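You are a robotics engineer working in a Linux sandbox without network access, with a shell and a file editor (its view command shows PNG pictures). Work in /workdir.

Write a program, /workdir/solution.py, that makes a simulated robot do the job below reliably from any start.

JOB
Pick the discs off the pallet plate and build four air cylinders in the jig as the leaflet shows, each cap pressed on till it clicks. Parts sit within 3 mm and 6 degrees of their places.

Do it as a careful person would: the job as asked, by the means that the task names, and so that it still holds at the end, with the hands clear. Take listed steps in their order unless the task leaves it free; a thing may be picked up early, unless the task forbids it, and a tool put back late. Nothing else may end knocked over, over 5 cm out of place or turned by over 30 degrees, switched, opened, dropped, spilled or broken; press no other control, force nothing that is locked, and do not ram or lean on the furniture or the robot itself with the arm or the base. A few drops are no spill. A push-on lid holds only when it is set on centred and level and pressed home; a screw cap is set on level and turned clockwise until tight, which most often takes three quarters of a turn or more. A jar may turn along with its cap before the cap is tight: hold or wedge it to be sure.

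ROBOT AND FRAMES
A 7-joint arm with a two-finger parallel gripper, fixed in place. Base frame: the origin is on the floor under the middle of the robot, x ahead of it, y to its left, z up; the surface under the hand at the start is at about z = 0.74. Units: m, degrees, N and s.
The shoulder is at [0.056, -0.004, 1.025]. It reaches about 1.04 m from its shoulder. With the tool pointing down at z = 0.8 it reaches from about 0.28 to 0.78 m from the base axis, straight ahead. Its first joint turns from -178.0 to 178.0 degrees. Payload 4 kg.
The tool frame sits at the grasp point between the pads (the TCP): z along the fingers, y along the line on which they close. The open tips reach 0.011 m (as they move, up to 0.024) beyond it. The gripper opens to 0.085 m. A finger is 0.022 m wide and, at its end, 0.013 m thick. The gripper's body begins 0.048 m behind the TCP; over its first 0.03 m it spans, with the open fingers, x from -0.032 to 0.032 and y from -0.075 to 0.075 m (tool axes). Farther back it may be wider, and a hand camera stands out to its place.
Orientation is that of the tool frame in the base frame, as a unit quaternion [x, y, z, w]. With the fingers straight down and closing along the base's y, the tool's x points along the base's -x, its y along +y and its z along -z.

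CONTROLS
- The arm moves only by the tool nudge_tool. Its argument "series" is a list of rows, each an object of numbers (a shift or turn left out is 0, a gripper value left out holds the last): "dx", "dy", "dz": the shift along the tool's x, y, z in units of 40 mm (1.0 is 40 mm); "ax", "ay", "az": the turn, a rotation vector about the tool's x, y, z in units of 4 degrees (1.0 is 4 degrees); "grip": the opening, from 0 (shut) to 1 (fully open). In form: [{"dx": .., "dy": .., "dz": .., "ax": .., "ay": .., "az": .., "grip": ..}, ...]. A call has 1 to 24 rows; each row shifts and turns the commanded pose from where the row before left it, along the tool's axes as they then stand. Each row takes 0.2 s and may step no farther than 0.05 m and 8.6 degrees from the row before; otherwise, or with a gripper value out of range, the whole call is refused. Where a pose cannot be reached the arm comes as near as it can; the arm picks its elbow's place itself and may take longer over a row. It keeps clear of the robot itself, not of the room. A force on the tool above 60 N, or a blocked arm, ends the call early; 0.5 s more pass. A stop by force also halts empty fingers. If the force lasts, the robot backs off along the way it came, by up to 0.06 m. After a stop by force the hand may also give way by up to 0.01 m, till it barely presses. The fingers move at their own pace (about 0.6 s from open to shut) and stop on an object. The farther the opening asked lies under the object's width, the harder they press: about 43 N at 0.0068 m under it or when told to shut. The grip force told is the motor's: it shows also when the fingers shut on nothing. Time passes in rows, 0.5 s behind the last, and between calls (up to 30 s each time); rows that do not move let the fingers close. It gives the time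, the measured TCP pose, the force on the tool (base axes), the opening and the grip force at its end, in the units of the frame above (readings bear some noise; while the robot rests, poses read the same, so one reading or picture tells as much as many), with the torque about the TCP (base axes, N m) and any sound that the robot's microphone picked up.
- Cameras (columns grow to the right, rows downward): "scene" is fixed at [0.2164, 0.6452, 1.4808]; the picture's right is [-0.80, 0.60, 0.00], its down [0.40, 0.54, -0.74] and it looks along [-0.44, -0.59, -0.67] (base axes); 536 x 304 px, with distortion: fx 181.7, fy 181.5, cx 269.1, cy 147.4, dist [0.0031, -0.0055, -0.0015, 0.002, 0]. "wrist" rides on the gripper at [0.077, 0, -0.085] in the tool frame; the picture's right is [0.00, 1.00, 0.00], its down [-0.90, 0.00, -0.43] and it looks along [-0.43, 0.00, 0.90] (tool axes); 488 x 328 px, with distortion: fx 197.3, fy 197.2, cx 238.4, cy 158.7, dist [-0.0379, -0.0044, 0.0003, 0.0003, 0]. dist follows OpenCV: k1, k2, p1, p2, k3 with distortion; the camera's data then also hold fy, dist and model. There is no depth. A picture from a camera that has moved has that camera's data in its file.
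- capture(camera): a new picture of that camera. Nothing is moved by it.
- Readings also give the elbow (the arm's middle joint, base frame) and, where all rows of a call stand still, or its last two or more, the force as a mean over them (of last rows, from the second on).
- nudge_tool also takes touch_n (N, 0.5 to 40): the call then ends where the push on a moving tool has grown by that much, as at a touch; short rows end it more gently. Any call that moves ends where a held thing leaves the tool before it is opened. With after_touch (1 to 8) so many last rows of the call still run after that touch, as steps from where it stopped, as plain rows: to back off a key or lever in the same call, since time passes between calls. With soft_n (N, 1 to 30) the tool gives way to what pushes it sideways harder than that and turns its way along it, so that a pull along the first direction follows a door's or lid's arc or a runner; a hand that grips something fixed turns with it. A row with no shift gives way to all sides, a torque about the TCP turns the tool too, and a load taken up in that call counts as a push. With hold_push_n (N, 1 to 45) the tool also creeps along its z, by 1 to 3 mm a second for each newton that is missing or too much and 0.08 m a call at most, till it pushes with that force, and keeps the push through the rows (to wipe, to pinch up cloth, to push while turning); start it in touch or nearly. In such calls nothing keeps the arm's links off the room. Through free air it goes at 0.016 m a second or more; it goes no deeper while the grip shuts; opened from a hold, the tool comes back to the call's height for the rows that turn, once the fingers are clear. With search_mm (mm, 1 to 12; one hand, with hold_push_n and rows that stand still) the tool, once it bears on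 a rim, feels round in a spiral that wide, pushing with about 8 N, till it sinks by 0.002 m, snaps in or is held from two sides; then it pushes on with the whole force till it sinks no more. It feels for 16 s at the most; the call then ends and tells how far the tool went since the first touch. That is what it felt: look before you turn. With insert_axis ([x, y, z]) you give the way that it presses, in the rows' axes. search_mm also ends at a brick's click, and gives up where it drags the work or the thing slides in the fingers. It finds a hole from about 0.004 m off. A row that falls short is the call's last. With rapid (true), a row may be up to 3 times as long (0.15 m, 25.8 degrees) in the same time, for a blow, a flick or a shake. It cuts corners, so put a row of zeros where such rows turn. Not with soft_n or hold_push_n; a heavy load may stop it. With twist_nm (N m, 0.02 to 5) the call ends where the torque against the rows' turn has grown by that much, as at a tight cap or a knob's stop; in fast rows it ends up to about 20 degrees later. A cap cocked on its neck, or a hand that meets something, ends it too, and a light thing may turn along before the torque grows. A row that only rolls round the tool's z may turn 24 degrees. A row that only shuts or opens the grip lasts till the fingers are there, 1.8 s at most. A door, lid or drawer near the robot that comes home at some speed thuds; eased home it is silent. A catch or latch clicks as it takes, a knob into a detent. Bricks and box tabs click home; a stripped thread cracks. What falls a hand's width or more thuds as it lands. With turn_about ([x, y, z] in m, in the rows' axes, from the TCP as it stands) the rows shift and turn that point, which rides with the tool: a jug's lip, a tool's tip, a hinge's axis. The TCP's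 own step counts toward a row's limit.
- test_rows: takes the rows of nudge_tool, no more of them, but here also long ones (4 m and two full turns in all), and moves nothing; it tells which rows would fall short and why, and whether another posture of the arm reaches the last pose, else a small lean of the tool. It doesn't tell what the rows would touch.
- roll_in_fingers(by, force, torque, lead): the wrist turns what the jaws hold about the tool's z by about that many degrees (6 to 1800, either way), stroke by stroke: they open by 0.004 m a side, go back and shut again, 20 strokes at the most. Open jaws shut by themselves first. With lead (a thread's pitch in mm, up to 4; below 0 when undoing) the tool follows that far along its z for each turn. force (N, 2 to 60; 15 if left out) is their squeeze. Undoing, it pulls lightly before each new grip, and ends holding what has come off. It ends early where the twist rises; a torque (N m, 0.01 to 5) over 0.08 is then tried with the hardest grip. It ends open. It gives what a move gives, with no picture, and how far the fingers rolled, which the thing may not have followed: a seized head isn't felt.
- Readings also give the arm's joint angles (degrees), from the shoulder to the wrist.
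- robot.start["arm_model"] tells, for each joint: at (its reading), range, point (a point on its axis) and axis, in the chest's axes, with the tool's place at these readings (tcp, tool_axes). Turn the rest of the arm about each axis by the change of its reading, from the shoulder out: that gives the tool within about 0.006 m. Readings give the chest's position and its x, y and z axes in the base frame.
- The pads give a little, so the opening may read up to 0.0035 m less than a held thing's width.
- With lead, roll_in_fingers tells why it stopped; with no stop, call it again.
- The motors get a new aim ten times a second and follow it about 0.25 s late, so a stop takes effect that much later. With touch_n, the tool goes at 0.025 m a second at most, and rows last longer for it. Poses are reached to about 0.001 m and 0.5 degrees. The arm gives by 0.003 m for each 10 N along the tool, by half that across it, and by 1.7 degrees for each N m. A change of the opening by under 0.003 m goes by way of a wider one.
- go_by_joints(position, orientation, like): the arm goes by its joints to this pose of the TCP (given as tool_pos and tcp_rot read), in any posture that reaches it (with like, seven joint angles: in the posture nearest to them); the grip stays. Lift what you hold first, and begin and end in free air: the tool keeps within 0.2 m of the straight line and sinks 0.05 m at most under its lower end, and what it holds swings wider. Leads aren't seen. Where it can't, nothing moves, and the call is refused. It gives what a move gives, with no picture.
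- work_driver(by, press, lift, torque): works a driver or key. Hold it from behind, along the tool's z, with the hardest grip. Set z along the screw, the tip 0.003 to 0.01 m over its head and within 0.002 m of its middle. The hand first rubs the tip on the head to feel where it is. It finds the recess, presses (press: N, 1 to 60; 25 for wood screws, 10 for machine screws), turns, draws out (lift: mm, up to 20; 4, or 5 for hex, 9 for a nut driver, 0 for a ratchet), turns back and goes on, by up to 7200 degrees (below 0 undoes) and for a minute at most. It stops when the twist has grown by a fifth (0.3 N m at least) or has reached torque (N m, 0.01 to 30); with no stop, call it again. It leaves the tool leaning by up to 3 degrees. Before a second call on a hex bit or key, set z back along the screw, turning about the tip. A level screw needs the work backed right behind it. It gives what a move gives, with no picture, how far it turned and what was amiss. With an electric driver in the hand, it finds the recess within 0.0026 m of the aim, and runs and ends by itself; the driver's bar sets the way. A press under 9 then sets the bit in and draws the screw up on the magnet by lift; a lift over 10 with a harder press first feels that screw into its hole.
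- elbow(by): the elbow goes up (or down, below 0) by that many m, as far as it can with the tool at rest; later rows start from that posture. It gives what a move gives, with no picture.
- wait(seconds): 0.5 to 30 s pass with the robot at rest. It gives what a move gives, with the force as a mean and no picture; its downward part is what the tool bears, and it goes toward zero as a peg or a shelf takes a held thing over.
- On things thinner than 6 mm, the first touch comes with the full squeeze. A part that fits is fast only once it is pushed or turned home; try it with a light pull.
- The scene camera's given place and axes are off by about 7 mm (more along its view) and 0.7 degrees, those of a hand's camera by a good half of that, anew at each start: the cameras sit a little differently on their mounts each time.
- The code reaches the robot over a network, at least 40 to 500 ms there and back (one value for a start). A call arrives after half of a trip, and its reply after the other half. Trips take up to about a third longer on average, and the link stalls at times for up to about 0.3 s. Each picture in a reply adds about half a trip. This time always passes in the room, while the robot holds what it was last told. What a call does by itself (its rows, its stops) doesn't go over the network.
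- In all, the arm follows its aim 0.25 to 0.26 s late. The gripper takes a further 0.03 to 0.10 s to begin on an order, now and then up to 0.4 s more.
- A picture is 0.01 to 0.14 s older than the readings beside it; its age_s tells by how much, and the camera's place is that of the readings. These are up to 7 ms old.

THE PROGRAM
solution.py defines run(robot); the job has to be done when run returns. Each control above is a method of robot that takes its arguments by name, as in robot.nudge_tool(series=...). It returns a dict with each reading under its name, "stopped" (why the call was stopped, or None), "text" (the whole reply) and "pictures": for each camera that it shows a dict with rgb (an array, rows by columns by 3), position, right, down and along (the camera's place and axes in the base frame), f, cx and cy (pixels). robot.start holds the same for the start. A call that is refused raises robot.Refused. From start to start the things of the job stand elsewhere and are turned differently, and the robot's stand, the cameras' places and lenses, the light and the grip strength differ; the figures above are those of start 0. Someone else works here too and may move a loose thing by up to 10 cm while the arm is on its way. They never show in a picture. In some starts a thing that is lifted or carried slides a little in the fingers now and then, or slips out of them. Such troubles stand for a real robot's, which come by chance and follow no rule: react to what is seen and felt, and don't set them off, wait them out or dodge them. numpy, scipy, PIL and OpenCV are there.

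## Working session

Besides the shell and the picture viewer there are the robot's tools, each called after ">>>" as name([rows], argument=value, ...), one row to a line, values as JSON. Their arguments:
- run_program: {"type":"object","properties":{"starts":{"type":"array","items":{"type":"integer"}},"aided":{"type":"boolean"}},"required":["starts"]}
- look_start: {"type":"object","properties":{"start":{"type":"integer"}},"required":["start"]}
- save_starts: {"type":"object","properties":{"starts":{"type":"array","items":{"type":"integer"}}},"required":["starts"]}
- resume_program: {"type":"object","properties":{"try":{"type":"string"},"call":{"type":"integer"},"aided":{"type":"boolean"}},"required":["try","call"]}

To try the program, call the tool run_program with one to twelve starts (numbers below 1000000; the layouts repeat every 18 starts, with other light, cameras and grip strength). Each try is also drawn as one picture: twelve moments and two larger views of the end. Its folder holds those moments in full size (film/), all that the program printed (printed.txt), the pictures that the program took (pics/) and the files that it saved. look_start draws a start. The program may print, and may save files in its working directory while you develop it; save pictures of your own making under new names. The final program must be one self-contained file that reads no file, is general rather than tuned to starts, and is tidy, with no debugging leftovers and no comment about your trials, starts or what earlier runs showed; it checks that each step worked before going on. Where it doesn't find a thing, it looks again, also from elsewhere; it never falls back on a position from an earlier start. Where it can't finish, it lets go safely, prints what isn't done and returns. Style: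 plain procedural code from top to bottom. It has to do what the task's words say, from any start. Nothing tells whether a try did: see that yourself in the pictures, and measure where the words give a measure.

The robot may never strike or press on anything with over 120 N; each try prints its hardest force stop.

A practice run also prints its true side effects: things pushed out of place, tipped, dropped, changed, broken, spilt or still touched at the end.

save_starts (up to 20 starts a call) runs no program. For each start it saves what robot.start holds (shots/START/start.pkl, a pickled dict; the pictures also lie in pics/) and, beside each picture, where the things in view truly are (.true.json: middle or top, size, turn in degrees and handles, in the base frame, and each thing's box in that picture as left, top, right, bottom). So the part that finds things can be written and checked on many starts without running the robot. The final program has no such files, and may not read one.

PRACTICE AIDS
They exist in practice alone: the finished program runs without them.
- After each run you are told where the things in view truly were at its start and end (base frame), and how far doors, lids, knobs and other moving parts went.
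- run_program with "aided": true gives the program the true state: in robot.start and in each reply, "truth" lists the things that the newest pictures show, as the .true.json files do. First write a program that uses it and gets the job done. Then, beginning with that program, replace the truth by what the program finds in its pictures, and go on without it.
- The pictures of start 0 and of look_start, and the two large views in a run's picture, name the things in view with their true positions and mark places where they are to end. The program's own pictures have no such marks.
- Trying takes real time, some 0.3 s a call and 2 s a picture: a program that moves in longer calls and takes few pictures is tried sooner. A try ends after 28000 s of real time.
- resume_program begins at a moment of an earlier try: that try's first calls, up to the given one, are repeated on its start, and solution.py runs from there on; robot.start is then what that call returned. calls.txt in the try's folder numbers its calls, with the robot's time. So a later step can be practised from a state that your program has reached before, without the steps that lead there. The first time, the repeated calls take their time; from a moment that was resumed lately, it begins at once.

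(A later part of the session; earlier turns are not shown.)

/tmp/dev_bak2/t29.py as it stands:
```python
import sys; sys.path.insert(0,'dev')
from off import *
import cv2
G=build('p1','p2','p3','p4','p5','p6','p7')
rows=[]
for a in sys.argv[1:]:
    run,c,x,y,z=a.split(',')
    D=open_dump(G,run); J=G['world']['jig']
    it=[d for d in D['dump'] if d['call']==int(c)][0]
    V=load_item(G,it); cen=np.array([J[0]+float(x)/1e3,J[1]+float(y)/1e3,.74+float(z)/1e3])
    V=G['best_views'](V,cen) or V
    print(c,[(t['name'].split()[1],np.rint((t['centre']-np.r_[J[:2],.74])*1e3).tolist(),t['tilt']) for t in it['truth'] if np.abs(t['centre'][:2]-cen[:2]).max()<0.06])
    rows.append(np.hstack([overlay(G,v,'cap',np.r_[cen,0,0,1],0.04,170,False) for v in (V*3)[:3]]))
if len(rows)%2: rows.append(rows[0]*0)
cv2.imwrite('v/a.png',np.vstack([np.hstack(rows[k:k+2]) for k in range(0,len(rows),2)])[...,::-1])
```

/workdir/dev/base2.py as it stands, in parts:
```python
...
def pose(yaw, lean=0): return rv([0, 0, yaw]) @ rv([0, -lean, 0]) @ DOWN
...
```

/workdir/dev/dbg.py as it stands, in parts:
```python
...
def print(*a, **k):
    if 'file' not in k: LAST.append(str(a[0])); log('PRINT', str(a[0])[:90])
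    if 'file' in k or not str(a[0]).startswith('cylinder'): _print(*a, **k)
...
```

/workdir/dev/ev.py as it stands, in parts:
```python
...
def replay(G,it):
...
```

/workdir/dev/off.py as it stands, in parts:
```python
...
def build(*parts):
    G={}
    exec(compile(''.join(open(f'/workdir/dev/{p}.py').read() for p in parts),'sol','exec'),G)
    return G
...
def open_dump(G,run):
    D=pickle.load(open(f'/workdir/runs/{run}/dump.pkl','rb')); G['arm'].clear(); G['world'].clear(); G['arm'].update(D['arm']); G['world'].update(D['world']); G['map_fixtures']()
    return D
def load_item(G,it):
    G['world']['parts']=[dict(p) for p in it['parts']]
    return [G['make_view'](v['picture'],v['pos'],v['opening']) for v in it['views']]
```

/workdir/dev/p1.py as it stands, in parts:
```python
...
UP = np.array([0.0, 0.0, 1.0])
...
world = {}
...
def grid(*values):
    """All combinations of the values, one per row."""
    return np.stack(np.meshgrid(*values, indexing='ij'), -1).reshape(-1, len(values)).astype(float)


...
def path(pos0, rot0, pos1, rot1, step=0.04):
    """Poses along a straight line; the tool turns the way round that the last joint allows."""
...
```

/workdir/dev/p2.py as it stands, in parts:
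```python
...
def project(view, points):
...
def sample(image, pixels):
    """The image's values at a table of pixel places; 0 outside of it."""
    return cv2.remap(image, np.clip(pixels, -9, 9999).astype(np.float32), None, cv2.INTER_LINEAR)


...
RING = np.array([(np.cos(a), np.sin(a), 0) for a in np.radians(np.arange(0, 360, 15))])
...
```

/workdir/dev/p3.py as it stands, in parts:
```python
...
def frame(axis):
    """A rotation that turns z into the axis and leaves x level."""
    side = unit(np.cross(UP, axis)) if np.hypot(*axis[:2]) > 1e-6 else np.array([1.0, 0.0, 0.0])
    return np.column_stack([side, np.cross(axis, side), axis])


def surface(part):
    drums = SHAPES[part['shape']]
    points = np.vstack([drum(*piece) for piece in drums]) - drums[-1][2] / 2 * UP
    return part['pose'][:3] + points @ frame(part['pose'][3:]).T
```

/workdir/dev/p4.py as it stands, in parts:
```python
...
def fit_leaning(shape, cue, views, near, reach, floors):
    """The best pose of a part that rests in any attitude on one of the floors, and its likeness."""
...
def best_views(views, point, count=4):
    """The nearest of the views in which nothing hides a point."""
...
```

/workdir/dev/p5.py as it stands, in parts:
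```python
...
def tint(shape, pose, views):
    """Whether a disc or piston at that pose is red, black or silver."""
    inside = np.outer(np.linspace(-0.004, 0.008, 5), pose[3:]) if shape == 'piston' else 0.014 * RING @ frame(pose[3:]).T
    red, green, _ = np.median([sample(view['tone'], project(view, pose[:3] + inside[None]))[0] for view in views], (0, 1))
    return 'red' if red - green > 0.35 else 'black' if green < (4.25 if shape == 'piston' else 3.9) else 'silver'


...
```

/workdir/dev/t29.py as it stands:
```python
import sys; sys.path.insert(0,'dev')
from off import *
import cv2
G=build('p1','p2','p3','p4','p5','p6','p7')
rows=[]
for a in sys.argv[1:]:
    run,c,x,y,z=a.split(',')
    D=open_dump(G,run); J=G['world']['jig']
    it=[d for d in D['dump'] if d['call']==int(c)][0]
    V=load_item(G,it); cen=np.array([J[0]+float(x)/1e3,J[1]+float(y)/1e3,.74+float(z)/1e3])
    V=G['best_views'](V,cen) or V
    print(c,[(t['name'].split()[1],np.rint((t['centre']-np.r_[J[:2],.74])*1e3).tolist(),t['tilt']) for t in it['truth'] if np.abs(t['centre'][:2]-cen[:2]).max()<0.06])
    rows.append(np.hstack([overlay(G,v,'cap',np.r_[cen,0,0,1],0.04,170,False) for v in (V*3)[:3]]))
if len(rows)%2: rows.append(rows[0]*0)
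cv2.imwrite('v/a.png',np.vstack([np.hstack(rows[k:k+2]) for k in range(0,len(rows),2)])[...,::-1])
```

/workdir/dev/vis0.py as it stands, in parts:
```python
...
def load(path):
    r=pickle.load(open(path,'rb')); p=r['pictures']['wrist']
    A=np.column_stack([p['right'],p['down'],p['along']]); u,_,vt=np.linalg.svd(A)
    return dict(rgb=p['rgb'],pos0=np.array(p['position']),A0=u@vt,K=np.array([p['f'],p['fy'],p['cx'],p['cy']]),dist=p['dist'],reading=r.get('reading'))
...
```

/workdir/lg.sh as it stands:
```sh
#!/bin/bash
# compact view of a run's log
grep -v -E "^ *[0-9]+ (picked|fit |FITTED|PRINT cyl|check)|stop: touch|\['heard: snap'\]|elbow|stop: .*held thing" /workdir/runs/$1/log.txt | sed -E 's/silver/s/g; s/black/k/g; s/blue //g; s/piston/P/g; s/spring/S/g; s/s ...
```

```bash
cd /workdir; ./lg.sh 023_start62 190 | grep -v "tests" | sed -n '2,200p'
```

```text
  63 find 17v s D [71,311,59] L0.23 | cap [137,62,6] T10 L0.45
  71 find 2v red D [9,313,59] L0.45
  71 grasp red D [9,313,59] L0.45 err[0,-0.4,0.5] -> cost 0.8 d1 bite 11.0 yaw 150
  96 find 2v k D [71,186,57] L0.38
  96 grasp k D [71,186,57] L0.38 err[0.2,-1.1,0] -> cost 1.3 d1 bite 11.0 yaw 52
 117 find 2v s D [71,312,59] L0.21
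 117 grasp s D [71,312,59] L0.21 err[-0.3,-1.1,0.5] -> cost 4.1 d0 bite 9.4 yaw 59 lean 20
 130 set down s D [-90,310,12] L0.21
 141 find 3v s D [-89,310,13] L0.35/0.73
 141 grasp s D [-89,310,13] L0.35/0.73 err[0.3,-0.8,0.5] -> cost 0.0 d1 bite 11.0 yaw -14
 162 find 2v red D [10,187,59] L0.46
 162 grasp red D [10,187,59] L0.46 err[0.6,0.1,0.5] -> cost 0.0 d1 bite 11.0 yaw 119
 193 find 3v k P [-156,-9,16] L0.39/0.90
 193 grasp k P [-156,-9,16] L0.39/0.90 err[-0.1,-0.2,0.5] -> cost -0.0 d1 bite 8.0 yaw 105
 201 DROP k P [-67,27,103]
 202 TROUBLE c1,P: LEFT (injected) [582.3,-3,842.5] 1.8 [-19,45,-32,86,27,56,84]
 214 find 3v k P [-144,20,10] T110 L0.36/0.85
 225 find 3v 
 237 find 3v k P [277,-345,16] L0.47/0.89
 237 grasp k P [277,-345,16] L0.47/0.89 err[-0.3,-0.3,0.5] -> cost 6.1 d0 bite 8.0 yaw -14 lean 50
 253 set down k P [-110,-389,15] L0.47/0.89
 265 find 3v k P [-111,-389,16] L0.38/0.88
 265 grasp k P [-111,-389,16] L0.38/0.88 err[-0,0.4,0.5] -> cost 0.1 d1 bite 8.0 yaw -142
 287 find 3v s S [-79,-161,6] L0.45/0.89 | s P [-21,-124,16] L0.38/0.87
 287 grasp s P [-21,-124,16] L0.38/0.87 err[-0.6,-0,0.5] -> cost 0.0 d1 bite 8.0 yaw 97
 295 DROP s P [-38,-36,104]
 296 TROUBLE c2,P: LEFT (injected) [611.8,-66.4,843.8] 1.6 [-24,49,-32,78,27,61,92]
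 308 find 3v s S [-81,-161,6] L0.44/0.80 | s P [83,-113,16] L0.42/0.91 | k P [-137,20,16] L0.25/0.89 | s S [9,-114,8] T90 L0.22/0.85 MISS P [8,-112,10] T111 MISS P [-144,21,10] T111
 319 find 3v 
 330 find 3v s P [84,-113,16] L0.41/0.90
 330 grasp s P [84,-113,16] L0.41/0.90 err[-0.3,-0.4,0.5] -> cost 1.5 d1 bite 8.0 yaw 67
 352 find 3v 
 361 find 3v cap [-39,-284,7] T12 L0.49 | cap [89,-246,12] L0.44 | s P [9,-111,10] T112 L0.21/0.85
 372 find 3v s P [8,-111,10] T111 L0.20/0.79
 372 grasp s P [8,-111,10] T111 L0.20/0.79 err[0.1,0.7,0.2] T111 -> cost 24.2 d0 bite 0.3 yaw -21 lean -15 roll -20
 388 set down s P [-109,-232,15] L0.20/0.79
 398 find 3v s P [-109,-236,10] T111 L0.23/0.74
 398 grasp s P [-109,-236,10] T111 L0.23/0.74 err[0.3,-0.2,0.1] T111 -> cost 11.8 d0 bite 4.9 yaw -133 lean -1
 409 set down s P [-108,-231,15] L0.23/0.74
 421 find 3v s P [-102,-217,16] L0.41/0.89
 421 grasp s P [-102,-217,16] L0.41/0.89 err[0,-0.2,0.5] -> cost 0.0 d1 bite 8.0 yaw 82
 444 find 3v k P [-144,21,10] T111 L0.34/0.86
 444 grasp k P [-144,21,10] T111 L0.34/0.86 err[-0.7,-0.4,0.1] T111 -> cost 14.4 d0 bite 4.9 yaw 1 lean 1
 454 set down k P [-110,169,15] L0.34/0.86
 464 find 3v s P [-110,160,10] T111 L0.31/0.76
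 473 find 3v k P [-110,160,10] T111 L0.36/0.82 | k P [-110,180,21] T49 L0.20/0.73
 483 find 3v  MISS P [-110,160,10] T111
 492 find 3v k P [-110,160,10] T109 L0.36/0.81 | k P [-110,179,21] T39 L0.20/0.70
 502 find 3v k P [-110,160,10] T111 L0.27/0.76
 502 grasp k P [-110,160,10] T111 L0.27/0.76 err[-0.3,-0.3,0.1] T111 -> cost 11.6 d0 bite 4.9 yaw -88 lean -1
 514 set down k P [-90,209,15] L0.27/0.76
 526 find 3v k P [-102,222,16] L0.40/0.90
 526 grasp k P [-102,222,16] L0.40/0.90 err[0.8,-0.7,0.5] -> cost 0.0 d1 bite 8.0 yaw 29
 533 DROP k P [-31,92,114]
 534 TROUBLE c4,P: LEFT (injected) [618.9,62.2,853.5] 1.4 [7,44,1,77,-1,59,25]
 548 find 3v k P [-62,151,16] L0.45/0.90
 559 find 3v 
 571 find 3v k P [-62,151,16] L0.40/0.89
 571 grasp k P [-62,151,16] L0.40/0.89 err[-0,-0.8,0.5] -> cost 0.2 d1 bite 8.0 yaw 90
 608 find 3v s S [-80,-162,6] L0.34/0.82
 608 grasp s S [-80,-162,6] L0.34/0.82 err[0.5,0.1,0.5] -> cost 0.2 d1 bite 7.5 yaw 37
 631 find 3v s S [215,-225,6] L0.43/0.77
 631 grasp s S [215,-225,6] L0.43/0.77 err[0.1,-0.5,0.5] -> cost 5.4 d0 bite 6.7 yaw 7 lean 39
 646 set down s S [-110,-390,5] L0.43/0.77
 657 find 3v s S [-110,-390,6] L0.35/0.83
 657 grasp s S [-110,-390,6] L0.35/0.83 err[0.5,0.6,0.5] -> cost 0.1 d1 bite 7.5 yaw -150
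 665 DROP s S [-60,-144,92]
 666 TROUBLE c2,S: LEFT (injected) [589.6,-174.2,832.2] 8.6 [-5,47,24,80,-21,58,-95]
 678 find 3v cap [-39,-284,7] T12 L0.49 | s S [-77,-212,6] L0.33/0.84
 688 find 3v s S [-40,67,49] T86 L0.29/0.82
 705 find 3v cap [137,61,7] T11 L0.41 | s S [115,69,6] L0.32/0.85
 705 grasp s S [115,69,6] L0.32/0.85 err[-0.2,1,0.5] -> cost 9.0 d1 bite 3.0 yaw -22
 728 find 3v s S [184,-328,6] L0.37/0.82
 728 grasp s S [184,-328,6] L0.37/0.82 err[-0.5,0.2,0.5] -> cost 5.4 d0 bite 6.7 yaw 0 lean 39
 744 set down s S [-111,-391,5] L0.37/0.82
 755 find 3v s S [-110,-390,6] L0.31/0.82
 755 grasp s S [-110,-390,6] L0.31/0.82 err[0.4,0.5,0.5] -> cost 0.1 d1 bite 7.5 yaw -150
 763 DROP s S [23,2,98]
 764 TROUBLE c3,S: LEFT (injected) [672.5,-28.2,838.1] 8.5 [4,52,14,64,-12,65,-98]
 776 find 3v cap [135,65,4] L0.46 | cap [121,-6,4] L0.44 MISS S [0,-64,27] T0
 786 find 3v s S [1,-63,28] L0.45/0.85 | s S [-40,67,49] T86 L0.27/0.80
 798 find 3v s S [1,-63,28] L0.45/0.86 | s S [-44,66,35] T87 L0.25/0.79 | s P [16,-54,32] T86 L0.19/0.86
 798 grasp s S [1,-63,28] L0.45/0.86 err[1.1,0.9,0.5] -> cost 7.6 d1 bite 3.0 yaw 29
 824 find 3v s S [-41,66,30] T86 L0.25/0.81
 834 find 3v s S [-76,-211,6] L0.35/0.78
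 834 grasp s S [-76,-211,6] L0.35/0.78 err[0.6,0.4,0.5] -> cost 0.2 d1 bite 7.5 yaw 22
 842 DROP s S [36,-37,98]
 843 TROUBLE c4,S: LEFT (injected) [686.1,-67,837.5] 6.7 [-12,55,-14,59,12,68,14]
 856 find 3v cap [136,64,4] L0.46 | cap [122,-5,4] L0.44 | s S [4,-116,6] L0.25/0.84
 866 find 3v s S [-36,70,81] T86 L0.23/0.77
 880 find 3v s S [2,-116,8] T90 L0.25/0.82
 880 grasp s S [2,-116,8] T90 L0.25/0.82 err[0.3,0.4,-0.5] T90 -> cost 6.2 d0 bite 5.1 yaw 92 lean -20
 893 set down s S [-109,-150,5] L0.25/0.82
 905 find 3v s S [-111,-153,6] L0.37/0.82
 905 grasp s S [-111,-153,6] L0.37/0.82 err[-0.1,-0.3,0.5] -> cost 0.2 d1 bite 7.5 yaw 0
 939 find 3v 
 949 find 3v cap [-39,-284,12] L0.42
 949 grasp cap [-39,-284,12] L0.42 err[-0.8,0.1,0] -> cost 0.0 d1 bite 6.5 yaw 82
 956 DROP cap [-40,39,93]
 957 TROUBLE c1,cap: LEFT (injected) [610.2,8.9,833.4] 32.3 [-12,47,-24,81,21,56,58]
 969 find 3v cap [-30,-14,37] T48 L0.36
 980 find 3v cap [-30,-14,36] T45 L0.39
 995 find 3v cap [136,65,4] L0.44
 995 grasp cap [136,65,4] L0.44 err[-0.1,-0.2,0] -> cost 5.9 d0 bite 5.9 yaw 14 lean 10
1010 set down cap [-91,229,4] L0.44
1026 find 3v cap [122,-5,4] L0.42
1026 grasp cap [122,-5,4] L0.42 err[0.2,-0.1,0] -> cost 5.7 d0 bite 5.9 yaw 7 lean 10
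1040 set down cap [-91,330,4] L0.42
1053 find 3v cap [-91,228,4] L0.44
1053 grasp cap [-91,228,4] L0.44 err[0,-0.1,0] -> cost 0.2 d1 bite 6.5 yaw -82
1075 PRESSED True 1 [(777,7.9),(777.2,5.7)]
1086 find 3v cap [-30,-14,36] T46 L0.39
1086 grasp cap [-30,-14,36] T46 L0.39 err[-0,-0.5,0.1] T48 -> cost 4.6 d0 bite 6.0 yaw -104 lean 36
1099 set down cap [-90,170,4] L0.39
1112 find 3v cap [90,-246,12] L0.39
1112 grasp cap [90,-246,12] L0.39 err[0.3,-0.4,0] -> cost 6.5 d0 bite 5.2 yaw 0 lean 10
1126 set down cap [-110,-390,4] L0.39
1139 find 3v cap [-91,329,4] L0.43
1139 grasp cap [-91,329,4] L0.43 err[-0.4,0.2,0] -> cost 0.0 d1 bite 6.5 yaw -82
1146 DROP cap [-75,219,90]
1147 TROUBLE c2,cap: LEFT (injected) [574.6,188.5,830.4] 32.5 [30,45,19,82,-16,55,-88]
1159 find 3v cap [-90,170,4] L0.46 | cap [-80,271,4] L0.44
1169 find 3v cap [-90,170,4] L0.44
1169 grasp cap [-90,170,4] L0.44 err[-0,-0.4,0] -> cost 0.2 d1 bite 6.5 yaw -45
1190 PRESSED True 2 [(775.6,11.3),(777,10.1)]
1201 find 3v cap [-80,271,4] L0.46
1201 grasp cap [-80,271,4] L0.46 err[0.2,-0.5,0] -> cost 0.0 d1 bite 6.5 yaw 29
1201 Traceback (most recent call last):
  File "solution.py",line 1529,in run
    robot = Proxy(robot); _run(robot)
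                          ~~~~^^^^^^^
  File "solution.py",line 1409,in run
    do_step(robot)
    ~~~~~~~^^^^^^^
  File "solution.py",line 1373,in do_step
    add_part(robot,number)
    ~~~~~~~~^^^^^^^^^^^^^^^
  File "solution.py",line 1362,in add_part
    advance(robot,number,troubles)
    ~~~~~~~^^^^^^^^^^^^^^^^^^^^^^^^^
  File "solution.py",line 1343,in advance
    if part := take(robot,shape,colour,daring,in_the_way):
               ~~~~^^^^^^^^^^^^^^^^^^^^^^^^^^^^^^^^^^^^^^^^^^
  File "solution.py",line 1163,in take
    grasp = lift(robot,part,daring)
  File "solution.py",line 1118,in lift
    pick(robot,part,grasp)
    ~~~~^^^^^^^^^^^^^^^^^^^^
  File "solution.py",line 1482,in w
    t = time.process_time(); r = fn(*a,**k)
                                 ~~^^^^^^^^^
  File "solution.py",line 1014,in pick
    grip(robot,grasp['opening'])
    ~~~~^^^^^^^^^^^^^^^^^^^^^^^^^
  File "solution.py",line 148,in grip
    act(robot,'nudge_tool',series=[{'grip': float(np.clip(opening / FULL_OPENING,0,1))}])
    ~~~^^^^^^^^^^^^^^^^^^^^^^^^^^^^^^^^^^^^^^^^^^^^^^^^^^^^^^^^^^^^^^^^^^^^^^^^^^^^^^^^^^^^^^
  File "solution.py",line 118,in act
    return note(getattr(robot,control)(**arguments))
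                ~~~~~~~~~~~~~~~~~~~~~~~^^^^^^^^^^^^^
  File "solution.py",line 1466,in call
    if len(CALLS) > CAP: raise RuntimeError('call cap')
                         ^^^^^^^^^^^^^^^^^^^^^^^^^^^^^^
RuntimeError: call cap

1201 PRINT CRASH
```

```bash
cd /workdir && ./lg.sh 023_start49 190 | grep -v "tests" | grep -E "^ *[0-9]+ " | sed -n '2,200p'; grep tests runs/023_start62/log.txt | sed -n '2,40p' | cut -c1-120
```

```text
  64 find 17v s D [71,312,59] L0.21 | cap [-89,-94,17] T137 L0.40 | s S [162,-180,9] T67 L0.32/0.87 | s P [42,-210,24] L0.29/0.79 | s S [-69,-95,9] T33 L0.27/0.62
  71 find 2v red D [10,313,59] L0.55
  71 grasp red D [10,313,59] L0.55 err[0.4,0.1,0.5] -> cost 1.1 d1 bite 11.0 yaw -29
  94 find 2v k D [72,187,57] L0.38
  94 grasp k D [72,187,57] L0.38 err[0.6,0,0] -> cost 0.8 d1 bite 11.0 yaw 135
 103 DROP k D [-37,-40,107]
 104 TROUBLE c2,D: LEFT (inject [562.1,29.8,846.7] 33.2 [-12,41,-25,91,20,53,85]
 116 find 3v k P [102,-123,16] L0.49/0.90 | cap [-88,-92,14] T42 L0.40 MISS D [4,-42,33] T180
 127 find 3v cap [-88,-92,14] T42 L0.40 | s D [5,-42,31] T6 L0.29/0.85
 139 find 3v cap [-88,-92,14] T42 L0.40 | s D [4,-42,30] T4 L0.29/0.85
 149 find 3v s P [41,-210,24] L0.28/0.76
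 159 find 2v s D [71,312,59] L0.20
 160 SEARCH BENCH
 209 find 15v cap [-87,-92,14] T149 L0.30 | s S [163,-177,8] T78 L0.37/0.87 | s P [41,-210,24] L0.29/0.80 | s S [-87,-76,8] T90 L0.20/0.56 MISS D [4,-42,33] T180
 223 find 3v cap [-87,-92,14] T149 L0.30 | s S [-87,-76,8] T90 L0.20/0.56 | s D [5,-42,31] T5 L0.27/0.85
 224 SEARCH BENCH
 273 find 15v s D [72,311,59] L0.24 | cap [-89,-91,14] T44 L0.38 | s S [162,-178,9] T51 L0.34/0.86 | s P [41,-210,24] L0.27/0.84 MISS D [4,-42,33] T180
 285 find 3v cap [-89,-91,14] T44 L0.38 MISS D [4,-42,33] T180
 286 SEARCH BENCH
 336 find 15v s D [72,313,59] L0.26 | cap [-88,-92,14] T43 L0.39 | s P [41,-210,24] L0.29/0.80 | s S [167,-181,6] L0.29/0.87 | s S [-72,-97,9] T63 L0.27/0.61 MISS D [4,-42,33] T180
 348 find 3v cap [-88,-92,14] T43 L0.39 | s D [5,-41,31] T5 L0.29/0.85
 349 SEARCH BENCH
 397 find 15v s D [73,313,59] L0.23 | s D [11,328,62] L0.18 | cap [-89,-91,13] T42 L0.39 | s S [162,-177,9] T37 L0.30/0.88 | s P [41,-210,24] L0.24/0.70 MISS D [4,-42,33] T180
 408 find 3v cap [-89,-91,13] T42 L0.39 | s D [5,-42,35] L0.25/0.85
 422 find 3v cap [-89,-91,13] T42 L0.39 MISS D [4,-42,33] T180
 432 find 3v k P [134,-11,16] L0.48/0.89 | cap [-88,-92,13] T40 L0.38 | k P [102,-121,16] L0.44/0.90 | s S [-70,-97,9] T31 L0.23/0.57 MISS D [4,-42,33] T180
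 442 find 2v s D [72,312,59] L0.22
 442 grasp s D [72,312,59] L0.22 err[0.3,-0.7,0.5] -> cost 4.1 d0 bite 9.4 yaw 29 lean 20
 456 set down s D [-100,311,12] L0.22
 467 find 3v s D [-100,311,13] L0.39/0.81
 467 grasp s D [-100,311,13] L0.39/0.81 err[0.4,-0.2,0.5] -> cost 0.1 d1 bite 11.0 yaw 150
 487 find 2v red D [10,188,59] L0.47
 487 grasp red D [10,188,59] L0.47 err[0.3,0.5,0.5] -> cost 0.0 d1 bite 11.0 yaw -29
 497 TROUBLE c4,D: the arm fell short of its aim [645.9,31.3,812.1] 39.6 [16,51,25,74,-22,58,-18]
 505 set down red D [-100,170,12] L0.47
 515 find 3v red D [-105,173,13] L0.46
 515 grasp red D [-105,173,13] L0.46 err[0.4,0.6,0.5] -> cost 0.2 d1 bite 11.0 yaw 112
 523 TROUBLE c4,D: the arm fell short of its aim [607.4,29,813.2] 39.0 [-4,51,-14,74,13,62,93]
 531 set down red D [-100,169,12] L0.46
 541 find 3v red D [-100,170,13] L0.49
 541 grasp red D [-100,170,13] L0.49 err[0.6,-0.2,0.5] -> cost 0.1 d1 bite 11.0 yaw 7
 562 find 3v cap [-88,-92,13] T40 L0.38
 575 find 3v s S [144,30,6] L0.37/0.84 | k D [101,-27,11] L0.25/0.80 | k P [133,-13,16] L0.21/0.85
 575 grasp k D [101,-27,11] L0.25/0.80 err[-0,0.2,0] -> cost 0.4 d1 bite 11.0 yaw 0
 621 find 3v k P [101,-123,16] L0.35/0.89
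 621 grasp k P [101,-123,16] L0.35/0.89 err[-0.1,-0.6,0.5] -> cost 0.2 d1 bite 8.0 yaw -119
 629 DROP k P [-15,10,103]
 630 TROUBLE c1,P: LEFT (injected) [585,80.1,842.5] 1.9 [23,43,25,86,-20,56,-88]
 642 find 3v cap [-88,-91,14] T45 L0.39 MISS P [39,-38,36] T0
 652 find 3v cap [-88,-91,14] T45 L0.39 | k P [39,-37,48] T4 L0.40/0.87 MISS P [39,-38,36] T0
 664 find 3v cap [-88,-91,14] T45 L0.39 | k P [39,-37,49] T4 L0.41/0.87 MISS P [39,-38,36] T0
 664 grasp k P [39,-37,49] T4 L0.41/0.87 err[-0.5,0.4,12.5] -> cost 0.2 d1 bite 8.0 yaw -96 lean 3
 670 TROUBLE c1,P: the fingers did not close on the part [638.6,34.8,821.4] 23.1 [20,52,28,73,-21,62,-87]
 684 find 3v cap [-88,-91,14] T45 L0.39 | k P [39,-37,48] T4 L0.44/0.88 MISS P [39,-38,36] T0
 684 grasp k P [39,-37,48] T4 L0.44/0.88 err[-0.3,0.3,12.2] -> cost 0.4 d1 bite 8.0 yaw -73 lean 3 roll 2
 690 TROUBLE c1,P: the fingers did not close on the part [638.8,34.7,820.1] 23.3 [17,51,24,72,-17,62,-67]
 704 find 3v cap [-88,-91,14] T45 L0.39 MISS P [39,-38,36] T0
 713 find 3v cap [166,89,4] L0.40 | cap [-88,-91,14] T45 L0.39 | k P [133,-11,16] L0.42/0.91 | s S [143,31,6] L0.38/0.87 | s S [-69,-97,8] T23 L0.31/0.65 MISS P [39,-38,36] T0
 724 find 3v s S [142,30,6] L0.36/0.85 | k P [133,-12,16] L0.36/0.90
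 724 grasp k P [133,-12,16] L0.36/0.90 err[-0.3,-0.5,0.5] -> cost 1.2 d1 bite 8.0 yaw -75
 746 find 3v s P [-140,-333,16] L0.44/0.88
 746 grasp s P [-140,-333,16] L0.44/0.88 err[-0,0.4,0.5] -> cost 0.0 d1 bite 8.0 yaw 14
 753 DROP s P [-127,-297,96]
 754 TROUBLE c2,P: LEFT (injected) [472.3,-227,835.8] 2.1 [-29,36,0,98,-0,46,44]
 767 find 3v s P [-142,-332,16] L0.41/0.88
 777 find 3v s P [-142,-332,16] L0.43/0.84
 777 grasp s P [-142,-332,16] L0.43/0.84 err[-0.3,-0.4,0.5] -> cost 0.1 d1 bite 8.0 yaw 14
 800 find 3v s P [41,-210,24] L0.29/0.79
 800 grasp s P [41,-210,24] L0.29/0.79 err[-0.4,-0.2,0.5] -> cost 0.0 d1 bite 8.0 yaw 97
 808 DROP s P [39,-54,101]
 809 TROUBLE c3,P: LEFT (injected) [638.6,16.1,840.6] 1.8 [-13,51,-29,73,25,62,84]
 821 find 3v cap [-88,-92,14] T42 L0.42 | s S [165,-180,8] T90 L0.31/0.88 | s P [39,-159,24] L0.30/0.79 MISS P [39,-38,36] T0
 833 find 3v cap [-88,-92,14] T42 L0.42 | k P [39,-38,49] T3 L0.43/0.88 MISS P [39,-38,36] T0
 844 find 3v s P [38,-159,24] L0.37/0.87
 844 grasp s P [38,-159,24] L0.37/0.87 err[-0.3,-0.3,0.5] -> cost 0.0 d1 bite 8.0 yaw 105
 869 find 3v cap [-88,-92,14] T42 L0.42 MISS P [39,-38,36] T0
 879 find 3v cap [166,89,4] L0.40 | cap [-88,-92,14] T42 L0.42 | s S [-70,-97,9] T33 L0.31/0.65 MISS P [39,-38,36] T0
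 896 find 3v cap [-88,-91,14] T44 L0.35
 909 find 3v s S [165,-181,9] T36 L0.29/0.88
 916 find 2v 
 917 SEARCH BENCH
 965 find 15v cap [-89,-94,17] T136 L0.34 | s S [163,-182,9] T50 L0.31/0.84 MISS P [39,-38,36] T0
 976 find 3v cap [-89,-94,17] T136 L0.34 | k P [39,-37,48] T5 L0.42/0.87 MISS P [39,-38,36] T0
 990 find 3v cap [-89,-94,17] T136 L0.34 | k P [39,-37,48] T3 L0.43/0.88 MISS P [39,-38,36] T0
 990 grasp k P [39,-37,48] T3 L0.43/0.88 err[-0.4,0.4,12.3] -> cost 0.0 d1 bite 8.0 yaw -104 lean 3
 997 TROUBLE c4,P: the fingers did not close on the part [638.8,34.7,820.1] 23.3 [14,50,18,73,-11,60,-102]
1000 SEARCH BENCH
1049 find 15v cap [-89,-92,13] T41 L0.38 | s S [166,-180,6] L0.25/0.87 MISS P [39,-38,36] T0
1059 find 3v cap [-89,-92,13] T41 L0.38 | k P [39,-37,48] T3 L0.42/0.87 MISS P [39,-38,36] T0
1060 SEARCH BENCH
1110 find 15v cap [-87,-92,14] T44 L0.37 | s S [166,-181,7] T17 L0.35/0.87 MISS P [39,-38,36] T0
1123 find 3v cap [-87,-92,14] T44 L0.37 MISS P [39,-38,36] T0
1124 SEARCH BENCH
1174 find 15v cap [-88,-92,13] T42 L0.38 | s S [163,-175,8] T80 L0.34/0.87 MISS P [39,-38,36] T0
1187 find 3v cap [-88,-92,13] T42 L0.38 | k P [39,-37,48] T3 L0.43/0.88 MISS P [39,-38,36] T0
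1200 find 3v cap [-88,-92,13] T42 L0.38 | k P [39,-38,48] T3 L0.41/0.88 MISS P [39,-38,36] T0
1201 Traceback (most recent call last):
1201 PRINT CRASH
 225    tests 1pi 0.15/0.22 r 2pi 0.12/0.13 b 3pi 0.09/0.10 b 4pi 0.18/0.19 r
 319    tests 1pi* 0.26/0.58 b 2pi 0.11/0.11 b 3pi 0.09/0.11 b 4pi 0.18/0.19 r
 559    tests 1pi* 0.27/0.60 b 2pi* 0.38/0.76 s 3pi* 0.21/0.39 s 4pi 0.18/0.18 r
 597    tests 1pi* 0.28/0.61 b 2pi* 0.39/0.76 s 3pi* 0.22/0.39 s 4pi* 0.27/0.58 b
 688    tests 1sp* 0.36/0.60 r 2sp 0.18/0.19 s 3sp 0.13/0.15 s 4sp 0.19/0.21 r
 786    tests 1sp* 0.36/0.60 s 2sp* 0.39/0.54 s 3sp 0.11/0.14 s 4sp 0.23/0.25 r
 798    tests 1sp* 0.35/0.60 s 2sp* 0.39/0.55 s 3sp 0.13/0.15 s 4sp 0.23/0.26 r
 824    tests 1sp* 0.35/0.60 r 2sp* 0.39/0.55 s 3sp* 0.27/0.43 s 4sp 0.23/0.26 r
 866    tests 1sp* 0.36/0.60 s 2sp* 0.39/0.56 s 3sp* 0.25/0.41 s 4sp 0.22/0.30 r
 927    tests 1sp* 0.35/0.58 s 2sp* 0.42/0.59 s 3sp* 0.25/0.41 s 4sp* 0.40/0.61 s
 939    tests 1ca 0.23/0.25 r 2ca 0.22/0.22 s 3ca 0.10/0.12 s 4ca 0.22/0.24 r
 980    tests 1ca 0.21/0.22 r 2ca 0.16/0.25 s 3ca 0.08/0.09 s 4ca 0.22/0.23 r
1086    tests 1ca* 0.40/0.85 s 2ca 0.16/0.26 s 3ca 0.08/0.10 s 4ca 0.22/0.23 r
```

```bash
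cd /workdir && grep -h "held thing" runs/*/log.txt | grep -v inject | grep stop | cut -c1-200; grep tests runs/023_start49/log.txt | sed -n '1p;4p;8,16p' | cut -c1-150; python3 dev/t29.py 023_start49,127,4,-42,33 023_start49,422,4,-42,33 023_start49,652,39,-38,40 023_start49,704,39,-38,40 023_start62,464,-110,160,10 023_start62,483,-110,160,10 023_start62,372,8,-111,10 023_start62,688,-40,67,40 023_start62,786,0,-64,27 023_start49,909,165,-181,9
```

```text
 172     stop: stopped in row 1: the held thing left the tool; the commanded pose is now the measured one [536.7, 5.9, 834.3] [-1.0, -0.9, -1.4] 33.2
 172 TROUBLE <run_path>.Trouble: stopped in row 1: the held thing left the tool; the commanded pose is now the measured one [536.7, 5.9, 834.3] 33.2 [-16.0, 40.0, -25.0, 97.0, 22.0, 48.0, 86.0]
 497     stop: stopped in row 3: the held thing left the tool; the commanded pose is now the measured one [572.2, -144.5, 834.3] [0.5, 2.0, -0.2] 7.6
 497 TROUBLE <run_path>.Trouble: stopped in row 3: the held thing left the tool; the commanded pose is now the measured one [572.2, -144.5, 834.3] 7.6 [-15.0, 42.0, 1.0, 85.0, -2.0, 52.0, -28.0]
 612     stop: stopped in row 4: the held thing left the tool; the commanded pose is now the measured one [657.0, -398.9, 785.4] [-1.0, -0.5, -0.1] 32.3
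 612 TROUBLE <run_path>.Trouble: stopped in row 4: the held thing left the tool; the commanded pose is now the measured one [657.0, -398.9, 785.4] 32.3 [-24.0, 55.0, 20.0, 81.0, -50.0, 22.0, 44.0]
 613     stop: stopped in row 1: the held thing left the tool; the commanded pose is now the measured one [657.0, -398.5, 785.2] [0.1, 0.4, 1.0] 32.3
 286     stop: stopped in row 1: the held thing left the tool; the commanded pose is now the measured one [583.5, -322.2, 818.2] [-0.3, -1.0, -0.4] 32.6
<run_path>.Trouble: stopped in row 1: the held thing left the tool; the commanded pose is now the measured one
 127    tests 1di* 0.52/1.00 r 2sh 0.02/0.05 s 3di 0.00/0.00 s 4di -0.01/0.12 s
 285    tests 1di* 0.54/1.01 r 2sh 0.02/0.06 s 3di 0.00/0.02 s 4di -0.02/0.12 s
 562    tests 1di* 0.53/1.01 r 2sh 0.03/0.09 s 3di* 0.28/0.67 s 4di* 0.53/1.00 r
 608    tests 1di* 0.54/1.02 r 2sh* 0.50/0.97 b 3di* 0.29/0.67 s 4di* 0.55/1.02 r
 652    tests 1pi 0.14/0.17 r 2pi 0.11/0.11 b 3pi 0.08/0.08 s 4pi 0.24/0.55 b 4ot 0.42/3.02 [-0.001, -0.001, 0.013]
 664    tests 1pi 0.15/0.18 r 2pi 0.10/0.11 b 3pi 0.09/0.09 s 4pi 0.25/0.56 b 4ot 0.44/0.84 [-0.002, -0.001, 0.012]
 684    tests 1pi 0.15/0.17 r 2pi 0.11/0.12 b 3pi 0.07/0.07 s 4pi 0.25/0.57 b 4ot 0.45/0.62 [-0.002, -0.001, 0.012]
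 704    tests 1pi 0.14/0.16 r 2pi 0.11/0.12 b 3pi 0.08/0.08 b 4pi 0.25/0.57 b 4ot 0.44/0.39 [-0.002, -0.001, 0.012]
 833    tests 1pi* 0.26/0.61 b 2pi* 0.38/0.75 s 3pi 0.07/0.07 b 4pi 0.25/0.58 b 4ot 0.45/1.01 [-0.002, -0.001, 0.012]
 869    tests 1pi* 0.25/0.58 b 2pi* 0.39/0.76 s 3pi* 0.22/0.41 s 4pi 0.25/0.57 b 4ot 0.44/1.10 [-0.002, -0.001, 0.012]
 976    tests 1pi* 0.23/0.57 b 2pi* 0.39/0.76 s 3pi* 0.22/0.41 s 4pi 0.25/0.56 b 4ot 0.45/3.29 [-0.002, -0.001, 0.013]
127 [('disc', [4.0, -42.0, 33.0], 180)]
422 [('disc', [4.0, -42.0, 33.0], 180)]
652 [('disc', [38.0, -38.0, 28.0], 0), ('piston', [39.0, -38.0, 36.0], 0)]
704 [('disc', [38.0, -38.0, 28.0], 0), ('piston', [39.0, -38.0, 36.0], 0)]
464 [('piston', [-110.0, 160.0, 10.0], 111)]
483 [('piston', [-110.0, 160.0, 10.0], 111)]
372 [('piston', [8.0, -112.0, 10.0], 111)]
688 [('disc', [-38.0, 38.0, 28.0], 0), ('piston', [-38.0, 37.0, 36.0], 0), ('spring', [-38.0, 36.0, 32.0], 0)]
786 [('spring', [-37.0, -39.0, 32.0], 0), ('disc', [-37.0, -39.0, 27.0], 0), ('spring', [0.0, -64.0, 27.0], 0), ('piston', [-37.0, -39.0, 36.0], 0), ('disc', [37.0, -37.0, 28.0], 0), ('piston', [37.0, -37.0, 36.0], 0)]
909 [('spring', [164.0, -182.0, 9.0], 35)]
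```

View /workdir/v/a.png

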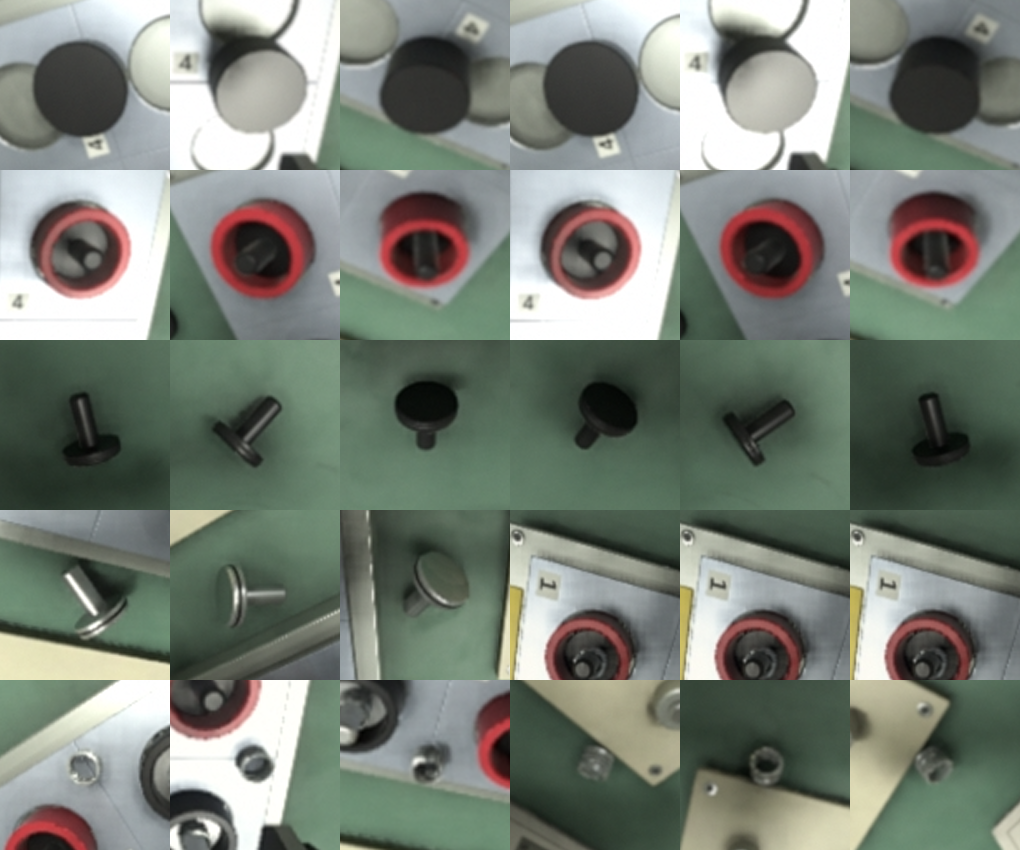

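```bash
cd /workdir && cat > dev/t32.py <<'E'
import sys; sys.path.insert(0,'/workdir/dev')
from off import *
G=build('p1','p2','p3','p4','p5','p6','p7'); globals().update(G)
out=[]
for run in sys.argv[2:]:
    D=open_dump(G,run); J=world['jig']; n=0; seen={}
    for it in D['dump']:
        if it['kind'] not in('find','check'): continue
        V=None
        for t in it['truth']:
            if t['name'] not in('cylinder disc','rod piston'): continue
            P=np.array(t['centre']); key=(t['name'],round(P[0],2),round(P[1],2))
            if seen.get(key,0)>2: continue
            if 'region' in it and not((P[:2]>it['region'][0]).all() and (P[:2]<it['region'][1]).all()): continue
            if V is None: V=load_item(G,it)
            C=best_views(V,P)
            if len(C)<2: continue
            seen[key]=seen.get(key,0)+1
            shape='piston' if 'piston' in t['name'] else 'short disc' if t['size'][2]<0.024 else 'disc'
            if t['tilt'] in(0,180): pose=np.r_[P,UP*(1 if t['tilt']==0 else -1)]
            else: pose,_=fit_leaning(shape,'odd',C,P,0.003,[t['foot_top_z'][0]])
            rows=[]
            for v in C:
                pts=surface({'shape':shape,'pose':pose})[::3]; pts=pose[:3]+(pts-pose[:3])*0.85
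                pts=pts[np.linalg.norm(np.cross(pts-pose[:3],pose[3:]),axis=1)>0.002]
                if shape=='piston': pts=pose[:3]+(grid(np.linspace(-0.006,0.012,10),[-.0025,0,.0025],[-.0025,0,.0025])[:,::-1])@frame(pose[3:]).T
                else: pts=pose[:3]+np.vstack([r*RING+z*UP for r in(.008,.016) for z in(-.008,0,.008)])@frame(pose[3:]).T
                T=sample(v['tone'],project(v,pts[None]))[0]; m=v['green']>0.9
                rows.append(np.r_[np.percentile(T[:,1],[25,50,75]),np.median(T[:,0]-T[:,1]),np.median(v['tone'][...,1][m]) if m.sum()>500 else np.nan])
            out.append((run,it['call'],shape,t['tilt'],np.rint((P-np.r_[J[:2],.74])*1e3),np.array(rows),tint(shape,pose,C)))
pickle.dump(out,open(sys.argv[1],'wb'))
E
(python3 dev/t32.py v/t1.pkl 023_start62 022_start24 017_start22 018_start21 019_start27 016_start19 &) ; python3 dev/t32.py v/t2.pkl 023_start49 022_start26 017_start48 018_start50 021_start34 016_start18; sleep 15; python3 - <<'E'
import pickle,numpy as np
O=pickle.load(open('v/t1.pkl','rb'))+pickle.load(open('v/t2.pkl','rb'))
for name,f in (('med of med',lambda r:np.median(r[:,1])),('min of med',lambda r:r[:,1].min()),('med of q25',lambda r:np.median(r[:,0])),('mean of med',lambda r:r[:,1].mean()),('mean q25',lambda r:r[:,0].mean()),('medmed-mat',lambda r:np.median(r[:,1])-np.nanmedian(r[:,4])),('minmed-mat',lambda r:r[:,1].min()-np.nanmedian(r[:,4]))):
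    D=[o for o in O if o[2]!='piston' and np.median(o[5][:,3])<0.25]
    b=np.sort([f(o[5]) for o in D if o[2]=='short disc']); s=np.sort([f(o[5]) for o in D if o[2]=='disc'])
    P=np.sort([f(o[5]) for o in O if o[2]=='piston']); k=np.argmax(np.diff(P)[len(P)//4:-len(P)//4])+len(P)//4
    print(name,'disc black',b[-4:].round(2),'silver',s[:4].round(2),len(b),len(s),'piston',P[k-5:k+1].round(2),P[k+1:k+7].round(2),k,len(P))
print({o[0]:round(np.nanmedian([np.nanmedian(p[5][:,4]) for p in O if p[0]==o[0]]),2) for o in O})
E
```

```text
med of med disc black [4.59 4.67 4.67 4.86] silver [3.71 4.09 4.21 4.26] 62 46 piston [4.18 4.19 4.21 4.21 4.21 4.29] [4.5  4.54 4.56 4.57 4.57 4.57] 109 220
min of med disc black [4.31 4.5  4.53 4.55] silver [3.64 3.98 4.19 4.19] 62 46 piston [4.   4.01 4.02 4.09 4.12 4.2 ] [4.43 4.44 4.45 4.45 4.48 4.52] 109 220
med of q25 disc black [4.3  4.32 4.39 4.45] silver [3.4  3.87 4.   4.02] 62 46 piston [3.91 3.91 3.93 4.01 4.01 4.07] [4.33 4.41 4.47 4.49 4.5  4.52] 109 220
mean of med disc black [4.65 4.72 4.74 4.76] silver [3.85 4.22 4.26 4.29] 62 46 piston [4.17 4.19 4.19 4.19 4.26 4.28] [4.39 4.41 4.49 4.52 4.53 4.57] 107 220
mean q25 disc black [4.32 4.36 4.48 4.53] silver [3.5  3.92 4.   4.02] 62 46 piston [3.94 3.95 3.96 3.98 4.07 4.17] [4.31 4.37 4.47 4.49 4.5  4.52] 109 220
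medmed-mat disc black [-0.26 -0.25 -0.22 -0.15] silver [-0.99 -0.98 -0.5  -0.5 ] 62 46 piston [-0.79 -0.77 -0.77 -0.76 -0.73 -0.73] [-0.52 -0.51 -0.41 -0.38 -0.31 -0.27] 107 220
minmed-mat disc black [-0.46 -0.4  -0.38 -0.33] silver [-1.1  -1.05 -0.63 -0.59] 62 46 piston [-0.92 -0.87 -0.84 -0.81 -0.81 -0.8 ] [-0.54 -0.52 -0.42 -0.41 -0.39 -0.38] 108 220
{'023_start62': np.float64(4.83), '022_start24': np.float64(4.91), '017_start22': np.float64(4.75), '018_start21': np.float64(5.0), '019_start27': np.float64(4.74), '016_start19': np.float64(5.06), '023_start49': np.float64(4.88), '022_start26': np.float64(4.92), '017_start48': np.float64(4.83), '018_start50': np.float64(4.77), '021_start34': np.float64(4.8), '016_start18': np.float64(4.74)}
```

```bash
cd /workdir && python3 - <<'E'
import pickle,numpy as np
np.set_printoptions(linewidth=170,precision=2,suppress=True)
O=pickle.load(open('v/t1.pkl','rb'))+pickle.load(open('v/t2.pkl','rb'))
for sh,sg in (('short disc',-1),('disc',1)):
    D=[o for o in O if o[2]==sh and np.median(o[5][:,3])<0.25]
    for o in sorted(D,key=lambda o:sg*np.median(o[5][:,1]))[:16 if sg<0 else 8]: print(o[0][4:],o[1],o[2][:2],o[3],o[4],o[5][:,0],o[5][:,1],np.nanmedian(o[5][:,4]).round(2),o[6])
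print([(o[0][4:],o[1],o[3],np.median(o[5][:,0]).round(2),o[6]) for o in O if o[2]=='piston' and (np.median(o[5][:,0])<4.2)!=(o[6]=='black')])
E
```

```text
start19 348 sh 0 [-38. -39.  27.] [4.49 4.03 4.45] [4.86 4.31 5.06] 5.08 silver
start21 230 sh 0 [-37. -39.  27.] [4.39 4.27 4.41] [4.67 4.55 4.94] 4.93 silver
start21 174 sh 0 [-37. -38.  27.] [4.32 4.13 4.42] [4.67 4.53 5.08] 5.0 silver
start27 154 sh 0 [-37. -39.  27.] [4.2  3.78 4.21] [4.59 3.99 4.74] 4.74 silver
start48 280 sh 0 [-37. -38.  27.] [4.33 4.09 4.3 ] [4.58 4.5  4.87] 4.83 silver
start22 285 sh 0 [-39. -38.  27.] [4.18 3.92 4.19] [4.46 4.18 4.85] 4.8 silver
start27 145 sh 0 [-37. -39.  27.] [4.14 4.02 4.15] [4.44 4.31 4.72] 4.71 silver
start49 608 sh 0 [-39. -38.  27.] [4.13 3.28 3.92] [4.35 3.78 4.47] 4.86 black
start49 652 sh 0 [-39. -38.  27.] [4.08 3.32 3.95] [4.32 3.81 4.48] 4.92 black
start49 127 sh 180 [  4. -42.  33.] [4.21 5.15 4.08] [4.27 5.24 4.12] 4.85 silver
start49 139 sh 180 [  4. -42.  33.] [4.17 5.18 4.24] [4.23 5.26 4.27] 4.95 silver
start21 93 sh 0 [-37. -38.  27.] [4.06 3.66 3.96] [4.23 4.06 4.34] 4.96 black
start48 270 sh 0 [-37. -38.  27.] [3.78 3.91 3.94] [4.18 4.23 4.63] 4.84 silver
start62 225 sh 0 [-39. -37.  27.] [4.04 3.42 3.78] [4.19 3.94 4.24] 4.8 black
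start62 183 sh 0 [-39. -37.  27.] [4.04 3.52 3.77] [4.19 4.05 4.22] 4.91 black
start26 271 sh 0 [-37. -38.  27.] [4.02 3.63 4.05] [4.14 4.1  4.42] 4.97 black
start50 211 di 0 [ 39. -37.  28.] [3.74 3.4  3.36] [4.2  3.71 3.64] 4.69 red
start19 348 di 0 [-38.  37.  28.] [3.87 4.17 3.72] [4.09 4.6  3.98] 5.08 red
start18 164 di 0 [ 71. 314.  58.] [3.87 4.1  4.09] [4.19 4.84 4.21] 4.5 silver
start22 104 di 0 [ 71. 313.  58.] [4.01 4.04] [4.21 4.31] 4.57 silver
start22 144 di 0 [37. 38. 28.] [4.05 4.17 3.91] [4.22 4.38 4.28] 4.7 silver
start48 147 di 2 [38. 38. 29.] [4.   4.15 3.86] [4.24 4.37 4.3 ] 4.77 silver
start49 467 di 0 [-101.  311.   12.] [4.16 4.14 4.24] [4.33 4.29 4.62] 4.69 silver
start34 146 di 0 [39. 38. 28.] [4.15 4.2  3.93] [4.3  4.41 4.33] 4.8 silver
[('start62', 464, 111, np.float64(3.68), 'silver'), ('start22', 550, 0, np.float64(3.75), 'silver'), ('start21', 62, 0, np.float64(4.01), 'silver')]
```

```bash
cd /workdir && cat > dev/t33.py <<'E'
import sys; sys.path.insert(0,'/workdir/dev')
from ev import *
import cv2
rows=[]
for a in sys.argv[1:]:
    run,c=a.split(','); D=open_dump(G,run); it=[d for d in D['dump'] if d['call']==int(c)][0]
    V,R=replay(G,it)
    for key in('rgb','odd'):
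        ims=[]
        for v in V:
            im=v['rgb'].copy() if key=='rgb' else (np.dstack([v['odd'],v['odd']*v['free'],0.5*(1-v['free'])])*255).astype(np.uint8)
            for p in W['parts']:
                if 'built' not in p: cv2.circle(im,tuple(G['project'](v,p['pose'][:3]).astype(int).tolist()),12,(255,0,255),1)
            ims.append(im[20:300,70:410])
        rows.append(np.hstack(ims))
cv2.imwrite('v/a.png',np.vstack(rows)[...,::-1])
E
python3 dev/t33.py 023_start62,688; python3 - <<'E'
import pickle,numpy as np
np.set_printoptions(linewidth=170,precision=2,suppress=True)
O=pickle.load(open('v/t1.pkl','rb'))+pickle.load(open('v/t2.pkl','rb'))
print([(o[1],o[4],o[5][:,0],o[6]) for o in O if o[2]=='piston' and o[0][4:]=='start21' and o[1]<130])
E
```

```text
[(62, array([  89., -106.,   15.]), array([3.54, 3.69, 3.51, 4.32]), 'black'), (62, array([ 198., -395.,   15.]), array([5.39, 5.02, 4.96, 4.96]), 'silver'), (62, array([ -17., -307.,   23.]), array([5.24, 5.14, 5.16, 5.29]), 'silver'), (62, array([  38., -320.,   23.]), array([3.98, 4.03, 4.66, 3.99]), 'silver'), (93, array([  89., -106.,   15.]), array([3.57, 3.72, 3.6 ]), 'black'), (104, array([ -17., -307.,   23.]), array([5.04, 5.18, 5.15]), 'silver'), (104, array([  38., -320.,   23.]), array([3.67, 4.06, 3.81]), 'black'), (116, array([ -17., -307.,   23.]), array([5.01, 5.16, 5.15]), 'silver'), (116, array([  38., -320.,   23.]), array([3.91, 3.87, 4.04]), 'black'), (126, array([ 198., -395.,   15.]), array([5.18, 5.05, 5.03]), 'silver')]
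```

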